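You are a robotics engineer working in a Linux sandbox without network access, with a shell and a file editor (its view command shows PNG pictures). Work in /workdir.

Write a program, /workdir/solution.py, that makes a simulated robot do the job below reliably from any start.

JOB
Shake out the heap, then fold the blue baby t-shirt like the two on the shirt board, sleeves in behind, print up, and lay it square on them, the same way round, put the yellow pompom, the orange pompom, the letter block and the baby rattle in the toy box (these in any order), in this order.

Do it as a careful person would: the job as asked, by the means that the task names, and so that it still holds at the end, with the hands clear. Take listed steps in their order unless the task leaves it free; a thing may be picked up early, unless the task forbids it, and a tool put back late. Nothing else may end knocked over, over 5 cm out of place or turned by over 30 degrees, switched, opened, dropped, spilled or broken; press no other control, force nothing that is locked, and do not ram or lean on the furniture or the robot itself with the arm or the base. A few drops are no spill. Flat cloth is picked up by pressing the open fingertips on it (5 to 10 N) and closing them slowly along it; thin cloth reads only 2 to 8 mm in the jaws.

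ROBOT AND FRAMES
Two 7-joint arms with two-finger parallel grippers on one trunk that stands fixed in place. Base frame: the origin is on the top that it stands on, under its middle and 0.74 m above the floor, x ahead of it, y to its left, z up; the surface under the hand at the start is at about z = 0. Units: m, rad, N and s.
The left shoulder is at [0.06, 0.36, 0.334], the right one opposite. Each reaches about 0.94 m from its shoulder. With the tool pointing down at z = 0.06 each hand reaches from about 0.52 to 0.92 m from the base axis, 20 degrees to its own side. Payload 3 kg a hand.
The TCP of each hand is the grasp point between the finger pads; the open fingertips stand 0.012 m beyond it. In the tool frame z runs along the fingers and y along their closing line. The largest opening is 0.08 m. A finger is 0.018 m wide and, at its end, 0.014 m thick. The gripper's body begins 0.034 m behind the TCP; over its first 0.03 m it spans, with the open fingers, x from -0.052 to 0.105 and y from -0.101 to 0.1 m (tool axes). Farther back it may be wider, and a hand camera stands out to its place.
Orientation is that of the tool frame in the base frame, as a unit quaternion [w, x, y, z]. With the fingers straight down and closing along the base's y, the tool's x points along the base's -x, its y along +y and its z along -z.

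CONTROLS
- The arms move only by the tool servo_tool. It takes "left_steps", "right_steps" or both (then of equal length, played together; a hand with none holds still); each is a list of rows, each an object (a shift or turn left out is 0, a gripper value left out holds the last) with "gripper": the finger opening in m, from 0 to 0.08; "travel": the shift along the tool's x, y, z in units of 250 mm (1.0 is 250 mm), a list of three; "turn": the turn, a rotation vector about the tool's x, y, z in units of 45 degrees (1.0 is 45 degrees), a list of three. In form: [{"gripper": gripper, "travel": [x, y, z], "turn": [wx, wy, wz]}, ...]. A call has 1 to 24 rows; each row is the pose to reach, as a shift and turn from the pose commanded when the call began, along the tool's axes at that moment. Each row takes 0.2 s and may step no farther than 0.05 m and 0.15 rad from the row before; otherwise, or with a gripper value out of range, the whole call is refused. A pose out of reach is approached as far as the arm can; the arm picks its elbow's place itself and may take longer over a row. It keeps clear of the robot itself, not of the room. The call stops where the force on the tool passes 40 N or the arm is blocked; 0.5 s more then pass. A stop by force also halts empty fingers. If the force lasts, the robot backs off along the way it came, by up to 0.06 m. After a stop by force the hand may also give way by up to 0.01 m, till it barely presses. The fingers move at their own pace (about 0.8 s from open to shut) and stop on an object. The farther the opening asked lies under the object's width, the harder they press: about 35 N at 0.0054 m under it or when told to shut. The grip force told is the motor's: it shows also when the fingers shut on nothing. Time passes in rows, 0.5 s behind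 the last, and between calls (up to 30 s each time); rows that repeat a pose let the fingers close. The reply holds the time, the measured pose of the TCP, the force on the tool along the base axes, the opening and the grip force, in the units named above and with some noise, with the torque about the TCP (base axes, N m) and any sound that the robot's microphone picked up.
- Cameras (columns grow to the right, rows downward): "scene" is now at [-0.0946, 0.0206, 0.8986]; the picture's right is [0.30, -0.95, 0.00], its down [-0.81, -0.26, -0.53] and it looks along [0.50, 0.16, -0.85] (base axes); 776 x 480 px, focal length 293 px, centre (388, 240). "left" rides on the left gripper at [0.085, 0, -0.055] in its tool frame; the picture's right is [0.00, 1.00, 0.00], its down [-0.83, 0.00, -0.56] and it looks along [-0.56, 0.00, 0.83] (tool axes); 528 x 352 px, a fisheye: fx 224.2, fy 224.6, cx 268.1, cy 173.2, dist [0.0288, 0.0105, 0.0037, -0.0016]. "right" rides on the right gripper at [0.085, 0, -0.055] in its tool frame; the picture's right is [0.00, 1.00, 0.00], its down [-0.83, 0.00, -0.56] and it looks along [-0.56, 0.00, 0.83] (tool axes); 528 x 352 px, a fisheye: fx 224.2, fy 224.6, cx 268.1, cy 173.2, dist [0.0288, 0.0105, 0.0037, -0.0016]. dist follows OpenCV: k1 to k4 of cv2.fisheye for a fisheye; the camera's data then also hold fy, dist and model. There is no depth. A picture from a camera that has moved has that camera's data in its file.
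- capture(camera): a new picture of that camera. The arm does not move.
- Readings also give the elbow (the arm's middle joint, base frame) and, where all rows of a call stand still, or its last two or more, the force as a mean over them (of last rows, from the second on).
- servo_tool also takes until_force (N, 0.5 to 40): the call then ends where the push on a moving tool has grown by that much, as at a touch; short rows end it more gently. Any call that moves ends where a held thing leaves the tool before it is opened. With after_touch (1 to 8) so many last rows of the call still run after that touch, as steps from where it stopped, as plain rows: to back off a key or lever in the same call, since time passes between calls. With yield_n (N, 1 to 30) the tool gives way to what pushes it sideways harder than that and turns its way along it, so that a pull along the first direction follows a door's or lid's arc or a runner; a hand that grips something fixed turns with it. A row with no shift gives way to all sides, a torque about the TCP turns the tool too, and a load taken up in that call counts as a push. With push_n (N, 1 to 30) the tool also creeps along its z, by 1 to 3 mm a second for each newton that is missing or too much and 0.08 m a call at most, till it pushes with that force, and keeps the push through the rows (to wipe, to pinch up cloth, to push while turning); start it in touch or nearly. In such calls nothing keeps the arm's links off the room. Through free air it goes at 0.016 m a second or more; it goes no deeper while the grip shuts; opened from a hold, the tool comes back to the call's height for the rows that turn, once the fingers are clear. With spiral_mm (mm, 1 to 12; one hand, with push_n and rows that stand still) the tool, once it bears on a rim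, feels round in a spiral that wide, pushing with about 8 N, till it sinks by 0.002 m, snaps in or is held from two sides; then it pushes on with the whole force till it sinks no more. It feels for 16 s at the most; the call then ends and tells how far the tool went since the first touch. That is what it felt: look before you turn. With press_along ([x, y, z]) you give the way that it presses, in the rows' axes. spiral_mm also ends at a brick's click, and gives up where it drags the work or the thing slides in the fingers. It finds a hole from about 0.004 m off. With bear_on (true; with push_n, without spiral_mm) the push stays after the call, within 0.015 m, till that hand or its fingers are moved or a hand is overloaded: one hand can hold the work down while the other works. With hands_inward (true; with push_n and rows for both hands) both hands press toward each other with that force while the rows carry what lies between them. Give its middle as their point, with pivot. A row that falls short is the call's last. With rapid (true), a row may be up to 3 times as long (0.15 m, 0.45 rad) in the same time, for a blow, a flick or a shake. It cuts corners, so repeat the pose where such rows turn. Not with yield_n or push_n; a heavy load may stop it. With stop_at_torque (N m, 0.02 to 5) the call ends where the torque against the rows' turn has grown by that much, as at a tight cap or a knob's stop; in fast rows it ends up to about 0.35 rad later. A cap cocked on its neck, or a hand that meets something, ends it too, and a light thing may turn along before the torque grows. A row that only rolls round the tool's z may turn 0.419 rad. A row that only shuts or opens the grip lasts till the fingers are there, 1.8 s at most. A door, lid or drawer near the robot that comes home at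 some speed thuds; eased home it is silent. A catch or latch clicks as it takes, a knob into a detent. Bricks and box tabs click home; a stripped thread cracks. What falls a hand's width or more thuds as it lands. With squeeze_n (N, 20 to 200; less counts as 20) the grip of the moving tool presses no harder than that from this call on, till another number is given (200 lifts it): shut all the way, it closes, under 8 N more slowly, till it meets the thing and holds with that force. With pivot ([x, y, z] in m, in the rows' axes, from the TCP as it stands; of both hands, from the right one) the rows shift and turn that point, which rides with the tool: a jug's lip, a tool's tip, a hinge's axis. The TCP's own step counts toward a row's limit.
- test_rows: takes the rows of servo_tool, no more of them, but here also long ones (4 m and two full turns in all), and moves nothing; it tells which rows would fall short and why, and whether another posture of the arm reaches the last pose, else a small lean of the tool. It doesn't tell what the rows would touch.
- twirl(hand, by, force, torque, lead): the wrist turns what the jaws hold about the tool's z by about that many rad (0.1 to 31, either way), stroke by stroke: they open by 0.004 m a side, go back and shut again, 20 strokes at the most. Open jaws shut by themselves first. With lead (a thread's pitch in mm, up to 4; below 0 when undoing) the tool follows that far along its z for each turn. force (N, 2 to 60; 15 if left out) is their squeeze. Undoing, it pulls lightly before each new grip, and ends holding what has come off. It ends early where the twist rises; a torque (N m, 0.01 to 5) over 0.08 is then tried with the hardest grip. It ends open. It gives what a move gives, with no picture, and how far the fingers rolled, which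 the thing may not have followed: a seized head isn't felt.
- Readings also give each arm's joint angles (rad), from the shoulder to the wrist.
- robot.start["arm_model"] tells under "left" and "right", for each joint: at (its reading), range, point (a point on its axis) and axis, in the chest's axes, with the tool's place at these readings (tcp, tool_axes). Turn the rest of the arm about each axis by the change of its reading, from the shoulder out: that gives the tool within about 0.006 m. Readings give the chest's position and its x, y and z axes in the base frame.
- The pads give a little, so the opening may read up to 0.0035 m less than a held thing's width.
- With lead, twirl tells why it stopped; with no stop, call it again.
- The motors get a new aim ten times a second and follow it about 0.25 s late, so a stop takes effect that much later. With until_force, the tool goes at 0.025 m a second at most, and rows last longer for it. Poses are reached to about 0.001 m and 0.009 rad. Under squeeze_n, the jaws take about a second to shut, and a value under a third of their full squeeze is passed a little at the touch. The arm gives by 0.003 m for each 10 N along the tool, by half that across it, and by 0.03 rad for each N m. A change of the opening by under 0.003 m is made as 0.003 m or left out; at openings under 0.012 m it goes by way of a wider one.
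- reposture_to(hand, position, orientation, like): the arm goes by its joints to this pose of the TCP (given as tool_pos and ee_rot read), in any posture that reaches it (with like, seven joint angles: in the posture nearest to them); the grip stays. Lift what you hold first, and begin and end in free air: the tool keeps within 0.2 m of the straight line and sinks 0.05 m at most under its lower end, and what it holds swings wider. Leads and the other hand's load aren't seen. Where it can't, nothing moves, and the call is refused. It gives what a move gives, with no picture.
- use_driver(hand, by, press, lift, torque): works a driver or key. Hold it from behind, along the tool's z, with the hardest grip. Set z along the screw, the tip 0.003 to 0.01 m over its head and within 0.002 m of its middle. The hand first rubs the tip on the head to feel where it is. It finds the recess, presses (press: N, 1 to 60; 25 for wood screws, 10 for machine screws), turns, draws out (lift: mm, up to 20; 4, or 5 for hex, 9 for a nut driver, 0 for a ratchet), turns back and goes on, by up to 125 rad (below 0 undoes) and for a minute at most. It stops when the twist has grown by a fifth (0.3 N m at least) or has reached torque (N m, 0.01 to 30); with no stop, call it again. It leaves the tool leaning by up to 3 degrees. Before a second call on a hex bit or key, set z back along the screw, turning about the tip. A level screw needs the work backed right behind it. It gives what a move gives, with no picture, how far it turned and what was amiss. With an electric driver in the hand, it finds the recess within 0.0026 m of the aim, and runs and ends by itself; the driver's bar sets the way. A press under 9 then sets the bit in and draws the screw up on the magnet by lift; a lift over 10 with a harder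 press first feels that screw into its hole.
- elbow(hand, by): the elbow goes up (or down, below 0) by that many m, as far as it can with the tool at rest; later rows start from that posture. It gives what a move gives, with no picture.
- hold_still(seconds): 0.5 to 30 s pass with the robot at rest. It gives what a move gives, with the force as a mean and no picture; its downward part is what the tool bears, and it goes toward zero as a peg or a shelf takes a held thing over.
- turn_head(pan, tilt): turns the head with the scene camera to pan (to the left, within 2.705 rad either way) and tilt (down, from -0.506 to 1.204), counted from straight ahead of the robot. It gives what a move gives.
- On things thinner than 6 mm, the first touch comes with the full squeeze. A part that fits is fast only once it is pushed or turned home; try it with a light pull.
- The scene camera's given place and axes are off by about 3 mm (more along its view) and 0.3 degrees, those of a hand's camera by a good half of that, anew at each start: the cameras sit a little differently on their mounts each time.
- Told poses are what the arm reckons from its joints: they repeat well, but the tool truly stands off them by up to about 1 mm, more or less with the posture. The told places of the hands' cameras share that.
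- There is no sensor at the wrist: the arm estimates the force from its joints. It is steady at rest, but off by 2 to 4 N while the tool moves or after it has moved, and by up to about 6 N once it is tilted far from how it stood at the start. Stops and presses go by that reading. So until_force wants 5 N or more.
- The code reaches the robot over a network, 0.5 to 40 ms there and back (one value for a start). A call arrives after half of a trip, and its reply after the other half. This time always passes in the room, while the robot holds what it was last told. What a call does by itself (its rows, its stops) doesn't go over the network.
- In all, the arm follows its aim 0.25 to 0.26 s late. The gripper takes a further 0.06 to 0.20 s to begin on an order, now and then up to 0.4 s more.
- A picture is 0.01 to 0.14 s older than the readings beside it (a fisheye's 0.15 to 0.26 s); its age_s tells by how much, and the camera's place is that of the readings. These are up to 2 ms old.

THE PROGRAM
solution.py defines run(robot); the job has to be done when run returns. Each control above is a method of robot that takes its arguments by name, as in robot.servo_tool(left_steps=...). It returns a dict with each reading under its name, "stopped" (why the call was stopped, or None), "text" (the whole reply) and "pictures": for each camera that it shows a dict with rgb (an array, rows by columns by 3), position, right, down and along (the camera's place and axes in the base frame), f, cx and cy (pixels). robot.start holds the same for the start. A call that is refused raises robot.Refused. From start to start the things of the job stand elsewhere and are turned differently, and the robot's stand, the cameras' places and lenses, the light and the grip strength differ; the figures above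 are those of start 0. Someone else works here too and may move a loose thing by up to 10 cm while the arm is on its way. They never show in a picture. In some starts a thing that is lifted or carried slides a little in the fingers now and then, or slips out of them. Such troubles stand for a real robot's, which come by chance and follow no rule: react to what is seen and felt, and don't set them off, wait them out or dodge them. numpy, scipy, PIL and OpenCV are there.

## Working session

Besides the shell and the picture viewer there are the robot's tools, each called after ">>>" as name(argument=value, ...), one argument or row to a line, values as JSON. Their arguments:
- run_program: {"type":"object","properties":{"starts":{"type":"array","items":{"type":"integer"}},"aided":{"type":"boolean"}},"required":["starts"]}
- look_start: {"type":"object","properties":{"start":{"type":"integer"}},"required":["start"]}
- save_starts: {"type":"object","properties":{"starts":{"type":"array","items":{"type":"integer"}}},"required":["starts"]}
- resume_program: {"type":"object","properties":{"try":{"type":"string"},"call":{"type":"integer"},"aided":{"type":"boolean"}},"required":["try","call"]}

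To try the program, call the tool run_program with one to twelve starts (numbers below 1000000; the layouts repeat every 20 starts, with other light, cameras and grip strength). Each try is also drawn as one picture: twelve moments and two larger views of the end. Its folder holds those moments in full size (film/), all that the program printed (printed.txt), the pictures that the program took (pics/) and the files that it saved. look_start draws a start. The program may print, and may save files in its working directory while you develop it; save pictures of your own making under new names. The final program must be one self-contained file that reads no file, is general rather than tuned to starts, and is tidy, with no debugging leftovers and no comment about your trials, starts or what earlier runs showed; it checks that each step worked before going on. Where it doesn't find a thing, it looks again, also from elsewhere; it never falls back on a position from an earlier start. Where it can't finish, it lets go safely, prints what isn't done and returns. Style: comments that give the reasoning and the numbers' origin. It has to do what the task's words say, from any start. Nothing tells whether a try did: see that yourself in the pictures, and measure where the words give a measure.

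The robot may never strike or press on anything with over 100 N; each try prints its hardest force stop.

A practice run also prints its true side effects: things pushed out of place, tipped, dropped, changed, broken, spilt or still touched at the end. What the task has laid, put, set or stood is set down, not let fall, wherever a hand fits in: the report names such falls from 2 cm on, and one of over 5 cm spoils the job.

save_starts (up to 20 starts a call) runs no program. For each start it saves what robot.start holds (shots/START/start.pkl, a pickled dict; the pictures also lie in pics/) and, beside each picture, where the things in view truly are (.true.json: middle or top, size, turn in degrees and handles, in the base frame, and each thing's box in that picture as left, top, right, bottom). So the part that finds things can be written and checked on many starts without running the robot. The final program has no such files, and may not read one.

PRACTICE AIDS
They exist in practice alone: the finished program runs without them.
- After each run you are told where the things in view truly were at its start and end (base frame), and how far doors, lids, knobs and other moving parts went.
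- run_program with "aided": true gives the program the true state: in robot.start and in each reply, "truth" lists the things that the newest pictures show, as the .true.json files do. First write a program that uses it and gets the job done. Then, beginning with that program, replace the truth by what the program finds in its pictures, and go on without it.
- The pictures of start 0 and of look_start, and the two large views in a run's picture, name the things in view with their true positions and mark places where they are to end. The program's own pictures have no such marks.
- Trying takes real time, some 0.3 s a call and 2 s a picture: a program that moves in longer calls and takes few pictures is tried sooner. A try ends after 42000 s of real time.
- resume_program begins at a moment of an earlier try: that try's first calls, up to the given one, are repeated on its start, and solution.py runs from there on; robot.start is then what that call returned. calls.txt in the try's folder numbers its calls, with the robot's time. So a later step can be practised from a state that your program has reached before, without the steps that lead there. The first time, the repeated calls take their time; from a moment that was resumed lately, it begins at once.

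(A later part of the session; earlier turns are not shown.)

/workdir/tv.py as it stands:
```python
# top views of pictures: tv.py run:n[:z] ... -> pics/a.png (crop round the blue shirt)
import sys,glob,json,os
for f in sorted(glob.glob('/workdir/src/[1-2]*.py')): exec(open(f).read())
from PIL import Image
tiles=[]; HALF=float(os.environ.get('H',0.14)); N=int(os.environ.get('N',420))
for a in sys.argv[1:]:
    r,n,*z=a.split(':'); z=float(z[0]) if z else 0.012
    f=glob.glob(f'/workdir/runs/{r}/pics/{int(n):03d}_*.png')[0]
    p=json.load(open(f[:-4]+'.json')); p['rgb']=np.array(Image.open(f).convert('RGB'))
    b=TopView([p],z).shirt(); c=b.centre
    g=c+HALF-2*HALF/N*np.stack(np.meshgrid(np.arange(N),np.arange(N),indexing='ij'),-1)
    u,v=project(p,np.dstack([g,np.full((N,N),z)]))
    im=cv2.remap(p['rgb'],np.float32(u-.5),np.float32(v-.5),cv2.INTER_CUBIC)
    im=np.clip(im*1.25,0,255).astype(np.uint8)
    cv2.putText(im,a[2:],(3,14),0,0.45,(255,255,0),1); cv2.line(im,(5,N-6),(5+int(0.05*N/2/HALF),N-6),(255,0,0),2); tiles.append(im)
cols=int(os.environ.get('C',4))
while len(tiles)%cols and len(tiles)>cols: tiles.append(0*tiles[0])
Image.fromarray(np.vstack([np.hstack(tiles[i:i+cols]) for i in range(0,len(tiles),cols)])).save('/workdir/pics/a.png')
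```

```bash
cd /workdir; cat dev/stages.py dev/grips.py; for s in 7 19 11 15 16 17 2 0; do echo "=== $s"; grep '^strip\|^bundle\|^upper\|^over\|SETBACK\|^hop' runs/045_start$s/log.txt | cut -c1-200; done
```

```text
# stages.py pattern run... : top views of the last picture before each matching note (K=indices to keep)
import sys,re,subprocess,os,glob
args=[]
for r in sys.argv[2:]:
    r,*keep=r.split('/'); own=[]
    files=sorted(f for f in glob.glob(f'runs/{r}/pics/*.png') if '/000_' not in f); pics=0; last=None; z=0.008
    for l in open(f'runs/{r}/log.txt'):
        if re.match(r'\s+#\d+ pic',l): pics+=1
        m=re.search(r'"centre":\[[^,]*,[^,]*,([^\]]*)',l)
        if m: z=0.054 if float(m[1])>0.045 else 0.008
        if re.match(sys.argv[1],l) and last!=pics: own.append(f'{r}:{os.path.basename(files[pics-1])[:3]}:{z}'); last=pics
    args+=[own[int(k)] for k in keep[0].split(',')] if keep else own
subprocess.run(['python3','tv.py',*args])
# grips.py kind run... : top view at each 'strip'/'bundle' note followed by a two-handed pinch, with the fingers drawn
import sys,re,glob,os,json
for f in sorted(glob.glob('/workdir/src/[1-2]*.py')): exec(open(f).read())
from PIL import Image
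HALF=float(os.environ.get('H',0.1)); N=int(os.environ.get('N',300)); tiles=[]
for r in sys.argv[2:]:
    files=sorted(f for f in glob.glob(f'runs/{r}/pics/*.png') if '/000_' not in f); k=0; pic=None; down=None
    for l in open(f'runs/{r}/log.txt'):
        if re.match(r'\s+#\d+ pic',l): k+=1
        if l.startswith(sys.argv[1]): pic=files[k-1]
        elif re.match('strip|bundle|open_out',l): pic=None
        hs=re.findall(r'[lr]:(\[[^\]]*\]) Fz\S+ w(\S+)',l)
        if pic and len(hs)==2 and 'until_force' in l: down=[np.array(json.loads(h[0])) for h in hs]
        if pic and len(hs)==2 and 'push_n' in l:
            shut=[np.array(json.loads(h[0])) for h in hs]
            p=json.load(open(pic[:-4]+'.json')); p['rgb']=np.array(Image.open(pic).convert('RGB'))
            c=(shut[0]+shut[1])[:2]/2; o=np.mean([d[:2]-s[:2] for d,s in zip(down,shut)],0); o/=np.linalg.norm(o); t=np.array([-o[1],o[0]])
            a=HALF-2*HALF/N*np.arange(N); g=c-0.03*o+a[:,None,None]*o+a[None,:,None]*t
            u,v=project(p,np.dstack([g,np.full((N,N),0.012)]))
            im=np.clip(cv2.remap(p['rgb'],np.float32(u-.5),np.float32(v-.5),cv2.INTER_CUBIC)*1.3,0,255).astype(np.uint8)
            px=lambda q:(int((HALF-(q-c)@t)*N/2/HALF),int((HALF-(q-c+0.03*o)@o)*N/2/HALF))
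            for d,s,h in zip(down,shut,hs):
                for base,sg in ((s[:2],-1),(2*d[:2]-s[:2],1)):
                    cv2.rectangle(im,px(base+0.009*t),px(base-0.009*t+sg*0.014*o),(255,0,0) if float(h[1])<2.3 else (0,255,0),1)
                x,y=px(s[:2]); cv2.putText(im,f'{h[1]} z{s[2]*1000:.0f}',(x-35,y+45),0,0.45,(255,255,255),1)
            cv2.putText(im,r+' '+l.split()[0],(3,14),0,0.45,(255,255,0),1); tiles.append(im); pic=None
cols=int(os.environ.get('C',5)); tiles+=[0*tiles[0]]*(-len(tiles)%cols)
Image.fromarray(np.vstack([np.hstack(tiles[i:i+cols]) for i in range(0,len(tiles),cols)])).save('/workdir/pics/a.png')
=== 7
strip [ 0.434 -0.231] 215.2 sides [0.331 0.152] fill 0.95
upper [0.141]
bundle [ 0.521 -0.171] 33.9 sides [0.17  0.162] fill 0.94 duck [-0.029  0.003] 666 grips [ 0.037  0.06   0.048 -0.065]
bundle [ 0.459 -0.156] 29.9 sides [0.167 0.164] fill 0.95 duck [-0.025  0.002] 681 grips [ 0.038  0.062  0.047 -0.067]
bundle [ 0.459 -0.155] 29.9 sides [0.168 0.164] fill 0.95 duck [-0.025  0.003] 688 grips [ 0.038  0.063  0.046 -0.067]
hop to [ 0.433 -0.418] -0.0 leans [0.32, 0.24, 0.32, 0.24] costs [0.013 0.013]
bundle [ 0.437 -0.421] -2.5 sides [0.177 0.165] fill 0.93 duck [-0.02   0.003] 708 grips [ 0.048  0.061  0.059 -0.047]
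over [-0.004  0.005  0.002 -0.002] turn -2.1
=== 19
strip [ 0.418 -0.175] 33.1 sides [0.33  0.167] fill 0.98
upper [0.161]
strip [ 0.437 -0.179] 30.9 sides [0.329 0.168] fill 0.97
upper [0.164]
bundle [ 0.348 -0.228] 207.9 sides [0.169 0.179] fill 0.95 duck [-0.033  0.012] 516 grips [ 0.041  0.068  0.031 -0.064]
bundle [ 0.406 -0.192] 285.4 sides [0.171 0.18 ] fill 0.95 duck [-0.033  0.014] 528 grips [ 0.042  0.067  0.029 -0.065]
bundle [ 0.452 -0.151] 349.0 sides [0.171 0.18 ] fill 0.95 duck [-0.033  0.014] 551 grips [ 0.044  0.067  0.03  -0.065]
bundle [ 0.453 -0.152] 348.5 sides [0.171 0.18 ] fill 0.95 duck [-0.034  0.014] 551 grips [ 0.042  0.067  0.03  -0.065]
hop to [ 0.411 -0.442] 0.0 leans [0.32, 0.24, 0.32, 0.24] costs [0.013 0.013]
bundle [ 0.416 -0.445] 361.8 sides [0.181 0.177] fill 0.94 duck [-0.027  0.012] 640 grips [ 0.055  0.077  0.043 -0.052]
SETBACK the pile of folded shirts was not found
strip [ 0.41 -0.18] 29.2 sides [0.328 0.157] fill 0.95
upper [0.143]
bundle [ 0.323 -0.226] 210.8 sides [0.172 0.164] fill 0.95 duck [-0.04   0.011] 575 grips [ 0.041  0.065  0.03  -0.067]
bundle [ 0.395 -0.184] 290.3 sides [0.172 0.167] fill 0.93 duck [-0.037  0.012] 613 grips [ 0.042  0.065  0.03  -0.067]
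bundle [ 0.452 -0.151] 350.1 sides [0.172 0.169] fill 0.91 duck [-0.037  0.013] 608 grips [ 0.043  0.064  0.03  -0.068]
bundle [ 0.452 -0.15 ] 349.1 sides [0.173 0.168] fill 0.92 duck [-0.037  0.012] 614 grips [ 0.042  0.065  0.03  -0.067]
hop to [ 0.389 -0.445] -2.0 leans [0.32, 0.24, 0.32, 0.24] costs [0.013 0.013]
bundle [ 0.382 -0.447] 356.8 sides [0.174 0.165] fill 0.92 duck [-0.039  0.011] 592 grips [ 0.04   0.063  0.031 -0.069]
over [ 0.004  0.006 -0.008 -0.004] turn -0.2
=== 11
strip [ 0.472 -0.269] 199.4 sides [0.329 0.156] fill 0.89
upper [0.142]
bundle [ 0.58  -0.234] 21.6 sides [0.177 0.158] fill 0.94 duck [-0.032  0.02 ] 644 grips [ 0.046  0.067  0.04  -0.058]
SETBACK the shirt is not folded neatly
SETBACK no edge of the shirt can be reached
SETBACK the shirt is not in view
strip [ 0.469 -0.272] 199.9 sides [0.327 0.152] fill 0.95
upper [0.139]
SETBACK the cloth is not in the jaws
strip [ 0.471 -0.271] 200.1 sides [0.323 0.156] fill 0.94
upper [0.142]
bundle [ 0.569 -0.232] 19.3 sides [0.165 0.163] fill 0.93 duck [-0.03   0.013] 445 grips [ 0.045  0.062  0.042 -0.069]
bundle [ 0.455 -0.158] 360.4 sides [0.174 0.164] fill 0.94 duck [-0.031  0.013] 495 grips [ 0.047  0.053  0.042 -0.065]
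bundle [ 0.442 -0.149] 359.6 sides [0.176 0.166] fill 0.93 duck [-0.031  0.013] 505 grips [ 0.048  0.054  0.044 -0.064]
bundle [ 0.442 -0.15 ] 359.7 sides [0.176 0.164] fill 0.94 duck [-0.031  0.012] 501 grips [ 0.046  0.055  0.044 -0.064]
hop to [ 0.395 -0.436] -1.0 leans [0.32, 0.24, 0.32, 0.24] costs [0.014 0.014]
bundle [ 0.374 -0.4  ] 26.6 sides [0.157 0.254] fill 0.75 duck [-0.03  -0.011] 696 grips [ 0.032  0.034  0.025 -0.098]
over [ 0.039 -0.012 -0.01   0.055] turn 29.0
SETBACK the shirt is not folded neatly
SETBACK the hand stopped short of the baby rattle
=== 15
strip [ 0.417 -0.146] 32.2 sides [0.334 0.164] fill 0.99
upper [0.164]
bundle [ 0.325 -0.206] 211.2 sides [0.177 0.175] fill 0.96 duck [-0.031  0.005] 602 grips [ 0.046  0.07   0.047 -0.062]
bundle [ 0.389 -0.183] 290.2 sides [0.177 0.177] fill 0.96 duck [-0.031  0.006] 613 grips [ 0.046  0.069  0.046 -0.063]
bundle [ 0.44  -0.168] 348.3 sides [0.177 0.177] fill 0.95 duck [-0.03   0.005] 625 grips [ 0.046  0.069  0.049 -0.063]
bundle [ 0.441 -0.169] 348.1 sides [0.178 0.177] fill 0.95 duck [-0.03   0.005] 631 grips [ 0.046  0.069  0.047 -0.063]
hop to [ 0.393 -0.447] 10.0 leans [0.32, 0.12, 0.24, 0.32] costs [0.016 0.014]
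bundle [ 0.375 -0.418] 288.9 sides [0.23  0.189] fill 0.75 duck [ 0.005 -0.006] 280 grips [ 0.075  0.066  0.079 -0.063]
over [ 0.02   0.008 -0.008  0.056] turn -81.3
SETBACK the shirt is not folded neatly
SETBACK the cloth is not in the jaws
SETBACK the hands did not get where they were sent: None
=== 16
SETBACK the cloth is not in the jaws
strip [ 0.461 -0.186] 209.7 sides [0.33  0.147] fill 0.94
upper [0.137]
SETBACK the cloth is not in the jaws
strip [ 0.47  -0.185] 209.7 sides [0.32  0.153] fill 0.92
upper [0.14]
SETBACK the cloth is not in the jaws
strip [ 0.477 -0.18 ] 209.4 sides [0.317 0.156] fill 0.91
upper [0.14]
SETBACK the cloth is not in the jaws
strip [ 0.477 -0.179] 209.4 sides [0.327 0.158] fill 0.88
upper [0.14]
SETBACK the shirt did not fold across
SETBACK the hands did not get where they were sent: stopped in row 2 (left hand): the arm was blocked (arm near the other arm); the commanded pose is now the measured one
strip [ 0.431 -0.186] 203.9 sides [0.334 0.14 ] fill 0.98
upper [0.137]
bundle [ 0.53  -0.141] 23.3 sides [0.176 0.155] fill 0.95 duck [-0.031  0.004] 714 grips [ 0.046  0.058  0.046 -0.055]
bundle [ 0.502 -0.119] 20.6 sides [0.175 0.156] fill 0.95 duck [-0.029  0.004] 714 grips [ 0.047  0.059  0.047 -0.056]
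bundle [ 0.501 -0.115] 20.3 sides [0.176 0.157] fill 0.95 duck [-0.029  0.003] 721 grips [ 0.048  0.059  0.047 -0.055]
hop to [ 0.432 -0.361] 0.0 leans [0.32, 0.32, 0.32, 0.32] costs [0.014 0.014]
bundle [ 0.406 -0.344] 66.4 sides [0.164 0.232] fill 0.71 duck [0.002 0.002] 368 grips [ 0.045  0.079  0.041 -0.053]
over [ 0.033 -0.014 -0.008  0.05 ] turn 66.2
SETBACK the shirt is not folded neatly
=== 17
strip [ 0.467 -0.269] 197.9 sides [0.329 0.157] fill 0.95
upper [0.151]
bundle [ 0.572 -0.233] 19.1 sides [0.173 0.153] fill 0.99 duck [-0.026  0.007] 711 grips [ 0.045  0.062  0.048 -0.065]
bundle [ 0.489 -0.132] 10.2 sides [0.173 0.155] fill 0.99 duck [-0.025  0.007] 699 grips [ 0.047  0.064  0.047 -0.066]
bundle [ 0.489 -0.131] 10.5 sides [0.173 0.154] fill 0.98 duck [-0.025  0.007] 699 grips [ 0.047  0.064  0.046 -0.066]
hop to [ 0.429 -0.383] 7.0 leans [0.12, 0.32, 0.32, 0.24] costs [0.015 0.013]
bundle [ 0.409 -0.364] 78.8 sides [0.172 0.223] fill 0.77 duck [-0.018  0.01 ] 668 grips [ 0.053  0.075  0.04  -0.057]
over [ 0.029 -0.009 -0.007  0.042] turn 73.0
SETBACK the shirt is not folded neatly
=== 2
SETBACK the cloth is not in the jaws
SETBACK the cloth is not in the jaws
strip [ 0.417 -0.156] 218.5 sides [0.333 0.145] fill 0.96
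upper [0.138]
bundle [ 0.499 -0.092] 35.9 sides [0.173 0.172] fill 0.92 duck [-0.03   0.014] 645 grips [ 0.053  0.051  0.03  -0.067]
bundle [ 0.499 -0.092] 35.5 sides [0.173 0.172] fill 0.92 duck [-0.029  0.013] 648 grips [ 0.053  0.052  0.03  -0.068]
hop to [ 0.429 -0.36 ] -0.0 leans [0.32, 0.24, 0.24, 0.32] costs [0.014 0.014]
bundle [ 0.415 -0.376] 352.8 sides [0.162 0.171] fill 0.84 duck [-0.032  0.034] 613 grips [ 0.048  0.072  0.038 -0.055]
over [ 0.007  0.013 -0.011 -0.008] turn -7.6
SETBACK the shirt is not folded neatly
SETBACK the hands did not get where they were sent: stopped in row 3 (right hand): the arm was blocked (hand on something outside); the commanded pose is now the measured one
SETBACK the hands did not get where they were sent: stopped in row 3 (right hand): the arm was blocked (hand on something outside); the commanded pose is now the measured one
SETBACK the hands did not get where they were sent: stopped in row 3 (right hand): the arm was blocked (hand on something outside); the commanded pose is now the measured one
SETBACK the hands did not get where they were sent: stopped in row 3 (right hand): the arm was blocked (hand on something outside); the commanded pose is now the measured one
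SETBACK the hands did not get where they were sent: stopped in row 3 (right hand): the arm was blocked (hand on something outside); the commanded pose is now the measured one
SETBACK the hands did not get where they were sent: stopped in row 3 (right hand): the arm was blocked (hand on something outside); the commanded pose is now the measured one
SETBACK the hands did not get where they were sent: stopped in row 3 (right hand): the arm was blocked (hand on something outside); the commanded pose is now the measured one
=== 0
strip [ 0.486 -0.245] 31.2 sides [0.331 0.167] fill 0.92
upper [0.144]
bundle [ 0.393 -0.298] 211.9 sides [0.172 0.187] fill 0.91 duck [-0.031  0.007] 624 grips [ 0.036  0.074  0.046 -0.058]
SETBACK the shirt is not folded neatly
SETBACK the shirt is not in view
```

```bash
cd /workdir; H=0.16 N=260 C=6 python3 dev/stages.py 'bundle' 045_start11/-2,-1 045_start15/-2,-1 045_start16/-2,-1 045_start17/-2,-1 045_start2/-2,-1 045_start7/-2,-1 && cp pics/a.png pics/b.png; C=4 python3 dev/grips.py bundle 045_start11 045_start15 045_start16 045_start17 045_start2 045_start7 045_start19
```

```text
(no output)
```

View /workdir/pics/b.png

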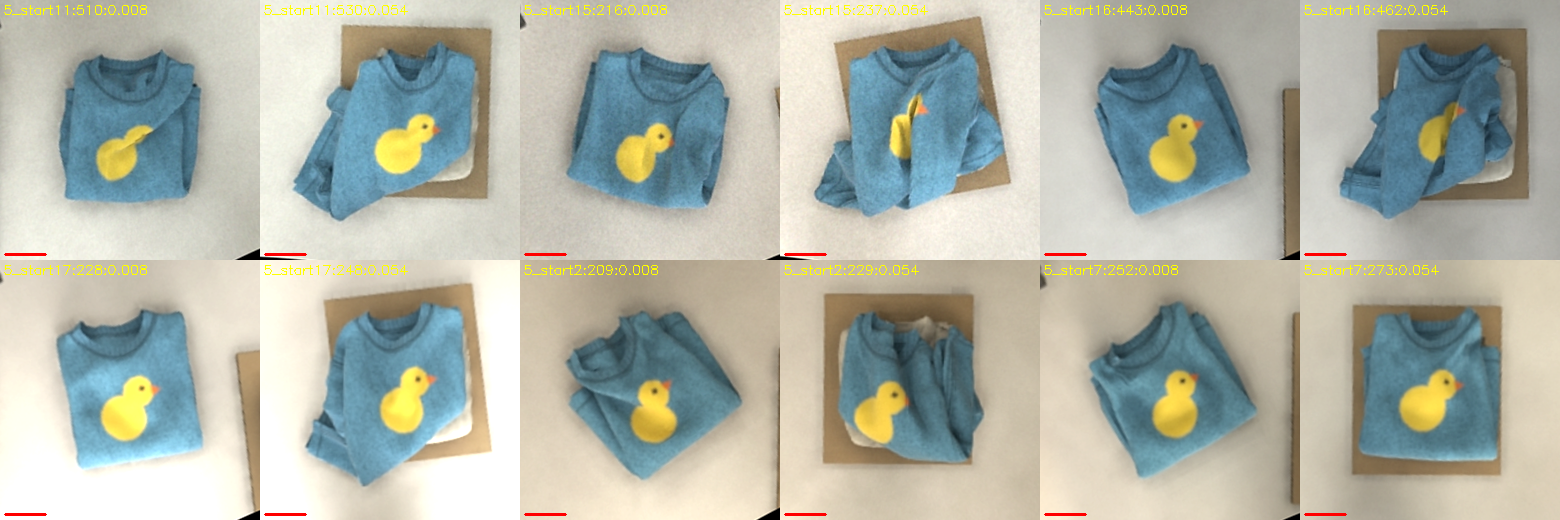

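View /workdir/pics/a.png

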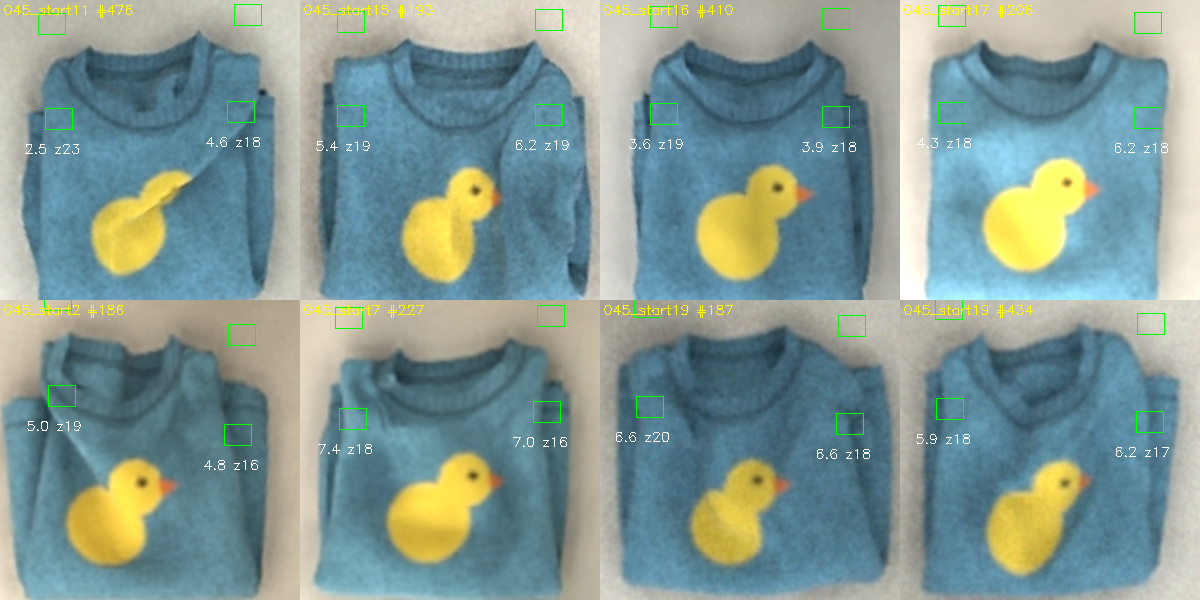

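```bash
cd /workdir; C=5 python3 dev/grips.py strip 045_start11 045_start15 045_start16 045_start17 045_start2 045_start7 045_start19 045_start0; grep -A12 '^strip' runs/045_start16/log.txt | grep -v 'pic \|truth' | cut -c1-200 | head -70
```

```text
strip [ 0.461 -0.186] 209.7 sides [0.33  0.147] fill 0.94
upper [0.137]
bring costs [0.013 0.013]
   #169 [3650s t=277.7] 11 l:[0.38,0.36,0.3] Fz0 w40.0 e0.62 r:[0.421,-0.52,0.298] Fz0 w40.3 e0.64  
fold leans [-0.32, -0.24]
   #171 [3661s t=281.4] 16 l:[0.274,-0.17,0.136] Fz-0 w47.1 e0.61 r:[0.37,-0.338,0.14] Fz2 w47.3 e0.66  
   #174 [3669s t=282.9] 3 l:[0.285,-0.2,0.046] Fz0 w47.1 e0.55 r:[0.355,-0.32,0.045] Fz1 w47.3 e0.64  
   #175 [3700s t=284.9] 4 until_force l:[0.291,-0.205,0.018] Fz2 w47.1 e0.53 r:[0.354,-0.313,0.018] Fz1 w47.3 e0.61 stopped in row 4 (right hand): the force on the tool changed by as much as was asked
   #176 [3760s t=286.9] 7 push_n l:[0.313,-0.196,0.017] Fz7 w0.0 e0.53 r:[0.374,-0.302,0.017] Fz8 w3.4 e0.61  
--
strip [ 0.47  -0.185] 209.7 sides [0.32  0.153] fill 0.92
upper [0.14]
bring costs [0.014 0.014]
   #184 [3889s t=301.3] 11 l:[0.38,0.36,0.3] Fz0 w40.0 e0.61 r:[0.422,-0.518,0.299] Fz0 w39.5 e0.65  
fold leans [-0.32, -0.24]
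   #186 [3901s t=305.2] 16 l:[0.286,-0.17,0.141] Fz0 w47.1 e0.61 r:[0.386,-0.329,0.14] Fz1 w47.6 e0.66  
   #189 [3910s t=307.3] 3 l:[0.297,-0.199,0.046] Fz0 w47.1 e0.54 r:[0.372,-0.311,0.046] Fz0 w47.6 e0.63  
   #190 [3939s t=309.4] 4 until_force l:[0.304,-0.204,0.018] Fz0 w47.1 e0.52 r:[0.372,-0.304,0.018] Fz1 w47.6 e0.61 stopped in row 4 (left hand): the force on the tool changed by as much as was asked;
   #191 [4002s t=311.3] 7 push_n l:[0.324,-0.195,0.017] Fz8 w0.0 e0.52 r:[0.392,-0.293,0.017] Fz4 w4.4 e0.61  
--
strip [ 0.477 -0.18 ] 209.4 sides [0.317 0.156] fill 0.91
upper [0.14]
bring costs [0.014 0.014]
   #200 [4137s t=327.0] 11 l:[0.38,0.36,0.3] Fz-0 w40.0 e0.63 r:[0.42,-0.519,0.301] Fz0 w40.3 e0.65  
fold leans [-0.24, -0.32]
   #202 [4146s t=330.8] 16 l:[0.298,-0.174,0.141] Fz1 w47.1 e0.60 r:[0.404,-0.332,0.14] Fz0 w47.3 e0.66  
   #205 [4154s t=332.8] 3 l:[0.308,-0.196,0.046] Fz-1 w47.1 e0.54 r:[0.385,-0.306,0.045] Fz1 w47.3 e0.63  
   #206 [4175s t=334.8] 4 until_force l:[0.314,-0.201,0.018] Fz-0 w47.1 e0.52 r:[0.384,-0.298,0.018] Fz3 w47.3 e0.61 stopped in row 4 (right hand): the force on the tool changed by as much as was aske
   #207 [4216s t=336.7] 7 push_n l:[0.335,-0.19,0.017] Fz7 w0.0 e0.52 r:[0.405,-0.285,0.018] Fz7 w4.4 e0.60  
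--
strip [ 0.477 -0.179] 209.4 sides [0.327 0.158] fill 0.88
upper [0.14]
SETBACK the shirt did not fold across
   #214 [4444s t=351.1] 1 l:[0.383,0.361,0.296] Fz-2 w40.0 e0.63 r:[0.522,-0.16,0.42] Fz-2 w40.3 e0.64  
   #216 [4453s t=354.6] 11 l:[0.38,0.36,0.3] Fz-0 w40.0 e0.63 r:[0.42,-0.519,0.301] Fz1 w40.3 e0.65  
   #218 [4458s t=356.3] 2 l:[0.38,0.36,0.301] Fz-0 w40.0 e0.63 r:[0.419,-0.521,0.3] Fz0 w40.3 e0.65  
slide to [ 0.4   -0.569] -0.0
   #220 [4467s t=359.1] 10 r:[0.435,-0.592,0.3] Fz-1 w40.3 e0.65  
board [ 0.394 -0.566] -1.5
--
strip [ 0.431 -0.186] 203.9 sides [0.334 0.14 ] fill 0.98
upper [0.137]
bring costs [0.021 0.015]
   #364 [7311s t=627.4] 11 l:[0.38,0.36,0.3] Fz-1 w40.3 e0.62 r:[0.419,-0.519,0.299] Fz1 w40.3 e0.65  
fold leans [-0.32, -0.32]
   #366 [7322s t=631.2] 16 l:[0.244,-0.165,0.139] Fz-0 w47.3 e0.62 r:[0.32,-0.338,0.14] Fz0 w47.3 e0.65  
   #369 [7330s t=632.8] 3 l:[0.254,-0.194,0.045] Fz0 w47.3 e0.55 r:[0.303,-0.311,0.045] Fz-1 w47.3 e0.64  
   #370 [7362s t=634.8] 4 until_force l:[0.259,-0.202,0.018] Fz-1 w47.3 e0.53 r:[0.3,-0.303,0.018] Fz7 w47.6 e0.61 stopped in row 4 (right hand): the force on the tool changed by as much as was asked;
   #371 [7405s t=636.7] 7 push_n l:[0.281,-0.193,0.018] Fz4 w2.6 e0.53 r:[0.323,-0.293,0.018] Fz2 w2.3 e0.61  
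```

View /workdir/pics/a.png

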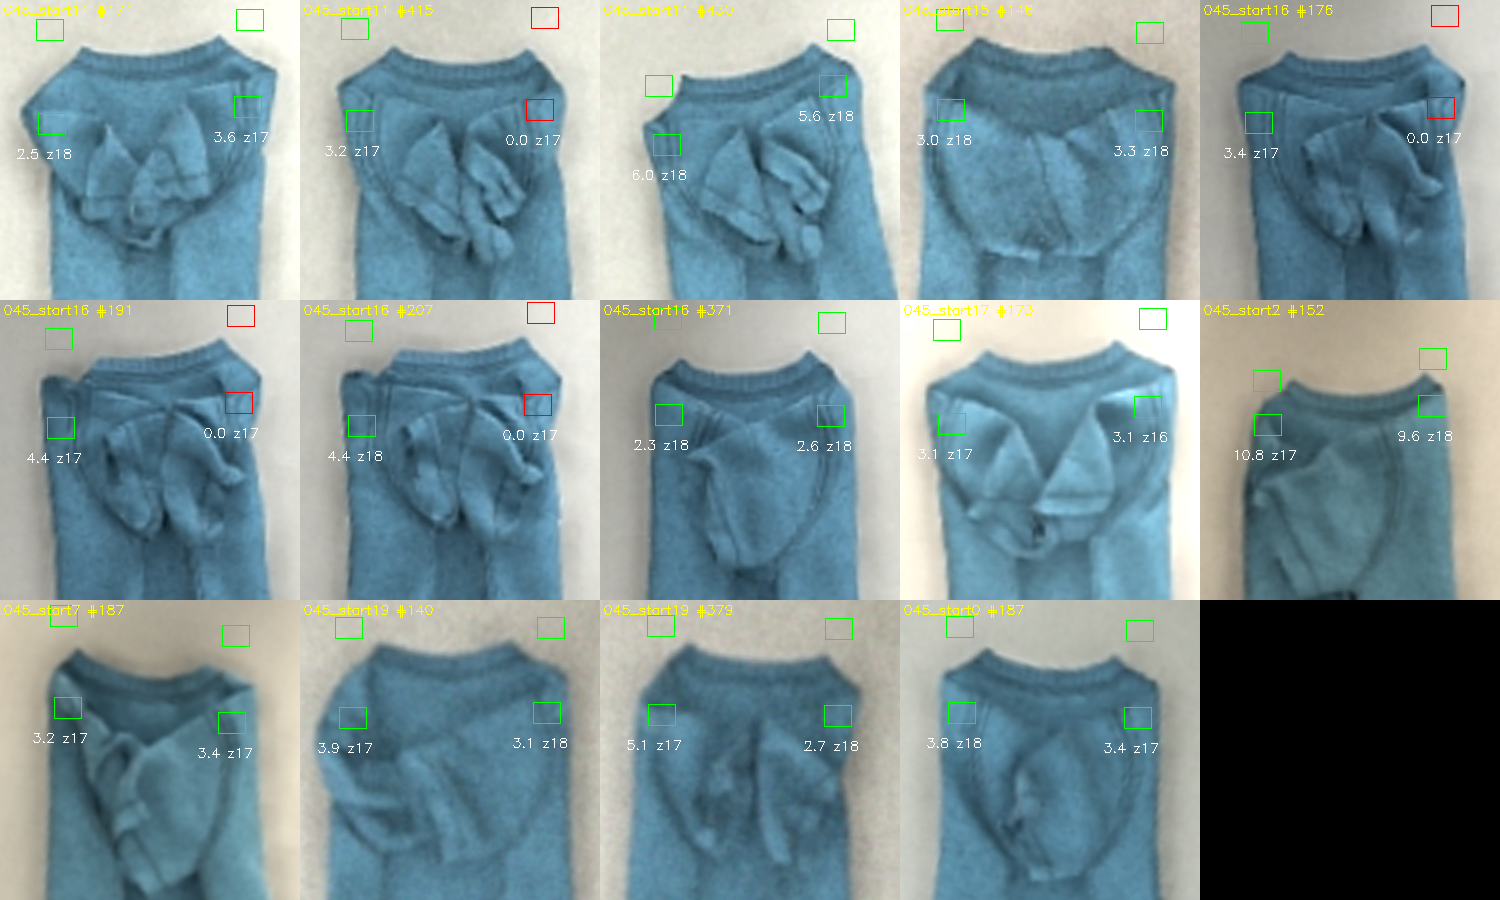

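```bash
cd /workdir; grep -n '' runs/045_start2/log.txt | grep -v 'truth\| pic ' | awk -F: '$1>470' | cut -c1-330 | grep -n -B14 -A22 -m1 'hand on something outside' ; grep '^board\|^slide to\|^push' runs/045_start2/log.txt | cut -c1-120; cat runs/045_start2/printed.txt | tail -5
```

```text
22-502:board [ 0.45 -0.36] -12.2
23-503:push [ 4.712 -1.     0.015] to [ 0.454 -0.345] -13.0
24-504:   #435 [9958s t=782.9] 20 r:[0.406,-0.491,0.034] Fz2 w79.7 e0.61  
25-505:   #436 [9964s t=784.3] 3 until_force r:[0.408,-0.483,0.017] Fz2 w79.7 e0.60  
26-506:   #437 [9973s t=787.1] 7 r:[0.399,-0.515,0.15] Fz-1 w79.7 e0.66  
27-507:   #438 [9986s t=791.8] 17 r:[0.503,-0.344,0.299] Fz0 w39.6 e0.65  
28-510:board [ 0.454 -0.35 ] -13.1
29-511:push [ 4.712 -1.     0.015] to [ 0.457 -0.335] -13.9
30-512:   #441 [10002s t=796.9] 20 r:[0.407,-0.48,0.035] Fz1 w79.7 e0.61  
31-513:   #442 [10006s t=798.3] 3 until_force r:[0.409,-0.473,0.016] Fz1 w79.7 e0.60  
32-514:   #443 [10014s t=800.4] 7 r:[0.398,-0.505,0.151] Fz-1 w79.7 e0.66  
33-515:   #444 [10025s t=804.4] 17 r:[0.508,-0.332,0.3] Fz-1 w39.6 e0.65  
34-518:board [ 0.456 -0.341] -14.1
35-519:push [ 0.    -3.5    0.043] to [ 0.415 -0.328] -22.7
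36:520:   #447 [10036s t=807.5] 10 r:[0.605,-0.425,0.173] Fz-1 w79.7 e0.59 stopped in row 7 (right hand): the arm was blocked (hand on something outside); the commanded pose is now the  
37-521:      WHY  | [-0.16, 0.41, 0.03, 1.88, 0.02, 1.23, 0.06] [0.26, -0.39, 0.59]
38-522:   #448 [10041s t=809.3] 11 r:[0.604,-0.43,0.164] Fz-1 w79.7 e0.59 stopped in row 3 (right hand): the arm was blocked (hand on something outside); the commanded pose is now the  
39-523:      WHY  | [-0.16, 0.43, 0.03, 1.88, 0.02, 1.22, 0.07] [0.26, -0.39, 0.59]
40-524:   #449 [10046s t=811.2] 11 r:[0.604,-0.434,0.161] Fz-2 w79.7 e0.59 stopped in row 3 (right hand): the arm was blocked (hand on something outside); the commanded pose is now the  
41-525:      WHY  | [-0.17, 0.44, 0.02, 1.88, 0.03, 1.22, 0.07] [0.27, -0.39, 0.59]
42-526:   #450 [10051s t=813.1] 11 r:[0.604,-0.435,0.158] Fz-1 w79.7 e0.58 stopped in row 3 (right hand): the arm was blocked (hand on something outside); the commanded pose is now the  
43-527:      WHY  | [-0.17, 0.44, 0.02, 1.88, 0.03, 1.21, 0.07] [0.27, -0.39, 0.58]
44-528:   #451 [10056s t=814.9] 11 r:[0.604,-0.436,0.158] Fz-1 w79.7 e0.58 stopped in row 3 (right hand): the arm was blocked (hand on something outside); the commanded pose is now the  
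45-529:      WHY  | [-0.17, 0.44, 0.02, 1.88, 0.03, 1.22, 0.07] [0.27, -0.39, 0.58]
46-530:SETBACK the hands did not get where they were sent: stopped in row 3 (right hand): the arm was blocked (hand on something outside); the commanded pose is now the measured one
47-531:   #453 [10062s t=817.1] 8 r:[0.42,-0.52,0.3] Fz-1 w39.6 e0.66  
48-532:   #454 [10066s t=818.8] 6 r:[0.506,-0.339,0.299] Fz-2 w39.6 e0.65  
49-535:board [ 0.456 -0.341] -13.9
50-536:push [ 0.    -3.5    0.043] to [ 0.415 -0.327] -22.5
51-537:   #457 [10079s t=822.5] 10 r:[0.603,-0.423,0.175] Fz-2 w79.7 e0.59 stopped in row 7 (right hand): the arm was blocked (hand on something outside); the commanded pose is now the  
52-538:      WHY  | [-0.22, 0.41, 0.11, 1.88, -0.01, 1.24, 0.08] [0.26, -0.4, 0.59]
53-539:   #458 [10085s t=824.6] 11 r:[0.604,-0.429,0.165] Fz1 w79.7 e0.59 stopped in row 3 (right hand): the arm was blocked (hand on something outside); the commanded pose is now the  
54-540:      WHY  | [-0.23, 0.43, 0.1, 1.88, -0.01, 1.23, 0.08] [0.26, -0.4, 0.59]
55-541:   #459 [10090s t=826.5] 11 r:[0.604,-0.432,0.162] Fz-0 w79.7 e0.59 stopped in row 3 (right hand): the arm was blocked (hand on something outside); the commanded pose is now the  
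56-542:      WHY  | [-0.23, 0.44, 0.09, 1.88, -0.01, 1.22, 0.09] [0.26, -0.4, 0.59]
57-543:   #460 [10095s t=828.3] 11 r:[0.604,-0.433,0.159] Fz0 w79.7 e0.58 stopped in row 3 (right hand): the arm was blocked (hand on something outside); the commanded pose is now the  
58-544:      WHY  | [-0.23, 0.44, 0.09, 1.88, -0.01, 1.22, 0.09] [0.27, -0.4, 0.58]
slide to [ 0.4   -0.518] 0.0
board [ 0.391 -0.343] 4.0
push [ 1.571 -0.5    0.176] to [ 0.396 -0.519] -1.0
board [ 0.397 -0.52 ] -0.1
slide to [ 0.43 -0.35] 0.0
board [ 0.398 -0.52 ] -0.1
push [ 4.712 -4.     0.092] to [ 0.415 -0.43 ] -21.2
board [ 0.414 -0.443] -21.3
push [4.712 4.    0.092] to [ 0.431 -0.353] -0.2
board [ 0.429 -0.36 ] -0.4
board [ 0.425 -0.363] 0.5
slide to [ 0.425 -0.518] 0.0
board [ 0.429 -0.36 ] -0.4
push [1.571 0.    0.155] to [ 0.428 -0.515] -0.4
board [ 0.427 -0.513] -0.4
slide to [ 0.391 -0.343] 4.0
board [ 0.427 -0.512] -0.4
push [ 4.712 -1.     0.148] to [ 0.439 -0.365] -8.9
board [ 0.445 -0.376] -10.4
push [4.712 0.5   0.015] to [ 0.447 -0.361] -10.0
board [ 0.446 -0.368] -10.8
push [ 4.712 -1.     0.015] to [ 0.449 -0.353] -11.6
board [ 0.45 -0.36] -12.2
push [ 4.712 -1.     0.015] to [ 0.454 -0.345] -13.0
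board [ 0.454 -0.35 ] -13.1
push [ 4.712 -1.     0.015] to [ 0.457 -0.335] -13.9
board [ 0.456 -0.341] -14.1
push [ 0.    -3.5    0.043] to [ 0.415 -0.328] -22.7
board [ 0.456 -0.341] -13.9
push [ 0.    -3.5    0.043] to [ 0.415 -0.327] -22.5
board [ 0.456 -0.342] -13.9
push [ 0.    -3.5    0.043] to [ 0.415 -0.329] -22.5
board [ 0.456 -0.342] -14.1
push [ 0.    -3.5    0.043] to [ 0.415 -0.328] -22.7
board [ 0.456 -0.341] -14.0
push [ 0.    -3.5    0.043] to [ 0.415 -0.328] -22.6
board [ 0.456 -0.342] -14.1
push [ 0.    -3.5    0.043] to [ 0.415 -0.328] -22.7
board [ 0.455 -0.341] -13.9
push [ 0.    -3.5    0.043] to [ 0.415 -0.327] -22.5
Not done with the shirt: the shirt could not be laid out flat.
Not done with putting the shirt board back: the shirt board does not go where it is pushed.
```

```bash
cd /workdir; for s in 11 17; do echo == $s; grep -n 'force on the tool pass\|passed\|over 40\|backed' runs/045_start$s/log.txt | cut -c1-260; done; grep -n -B12 -A8 'stopped short' runs/045_start11/log.txt | grep -v truth | cut -c1-260; ls runs/045_start17; grep -h 'stopped in' runs/045_start*/log.txt | sed 's/.*stopped in row [0-9]* //' | cut -c1-80 | sort | uniq -c
```

```text
== 11
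356:   #321 [7106s t=505.8] 7 push_n l:[0.533,-0.277,0.016] Fz2 w5.4 e0.33 r:[0.388,-0.42,0.016] Fz1 w5.8 e0.61 stopped in row 6 (right hand): the force on the tool passed its limit at 52 N (the readings are from after the 
485:   #430 [8913s t=670.4] 7 push_n l:[0.312,-0.268,0.018] Fz4 w5.6 e0.49 r:[0.373,-0.369,0.018] Fz-0 w6.0 e0.61 stopped in row 6 (right hand): the force on the tool passed its limit at 40 N (the readings are from after the 
== 17
439:   #377 [8538s t=652.9] 7 push_n l:[0.327,-0.052,0.014] Fz1 w3.1 e0.57 r:[0.329,-0.253,0.016] Fz12 w2.7 e0.61 stopped in row 7 (right hand): the force on the tool passed its limit at 52 N (the readings are from after the 
637-board [ 0.423 -0.532] 29.1
638-   #543 [10760s t=867.9] 8 l:[0.379,0.36,0.3] Fz0 w40.5 e0.63 r:[0.42,-0.52,0.299] Fz-1 w40.0 e0.65  
639-   #544 [10770s t=871.3] 14 l:[0.445,0.452,0.401] Fz0 w40.5 e0.64 r:[0.386,-0.027,0.341] Fz-2 w40.0 e0.66  
640-   #545 pic right
642-   #546 pic left
644-   #548 [10779s t=873.7] 7 r:[0.338,0.082,0.14] Fz-3 w35.0 e0.62  
645-   #549 pic right
647-   #550 [10783s t=874.8] 2 r:[0.34,0.082,0.075] Fz-2 w35.0 e0.59  
648-   #551 [10790s t=876.7] 5 until_force r:[0.34,0.082,0.05] Fz-1 w35.0 e0.58 stopped in row 4 (right hand): the force on the tool changed by as much as was asked; the commanded pose now l 
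649:SETBACK the hand stopped short of the baby rattle
650-   #552 [10794s t=877.8] 1 r:[0.34,0.082,0.05] Fz-0 w65.0 e0.58  
651-   #553 [10797s t=878.9] 3 r:[0.339,0.081,0.14] Fz-5 w65.0 e0.62  
652-   #555 [10809s t=883.1] 18 l:[0.38,0.36,0.3] Fz1 w40.5 e0.63 r:[0.422,-0.52,0.299] Fz-3 w40.0 e0.65  
653-   #556 [10819s t=886.4] 13 l:[0.421,0.456,0.4] Fz-0 w40.5 e0.63 r:[0.422,-0.073,0.34] Fz-1 w40.0 e0.66  
654-   #557 pic right
656-   #558 pic left
calls.txt
film
film.png
log.txt
pics
printed.txt
solution.py
      5 (left hand): the arm was blocked (arm near the other arm); the commanded pose is
     55 (left hand): the force on the tool changed by as much as was asked; the commande
     42 (right hand): the arm was blocked (hand on something outside); the commanded pos
    138 (right hand): the force on the tool changed by as much as was asked; the command
      1 (right hand): the force on the tool passed its limit at 40 N (the readings are f
      2 (right hand): the force on the tool passed its limit at 52 N (the readings are f
      1 (right hand): the force on the tool passed its limit at 60 N (the readings are f
```

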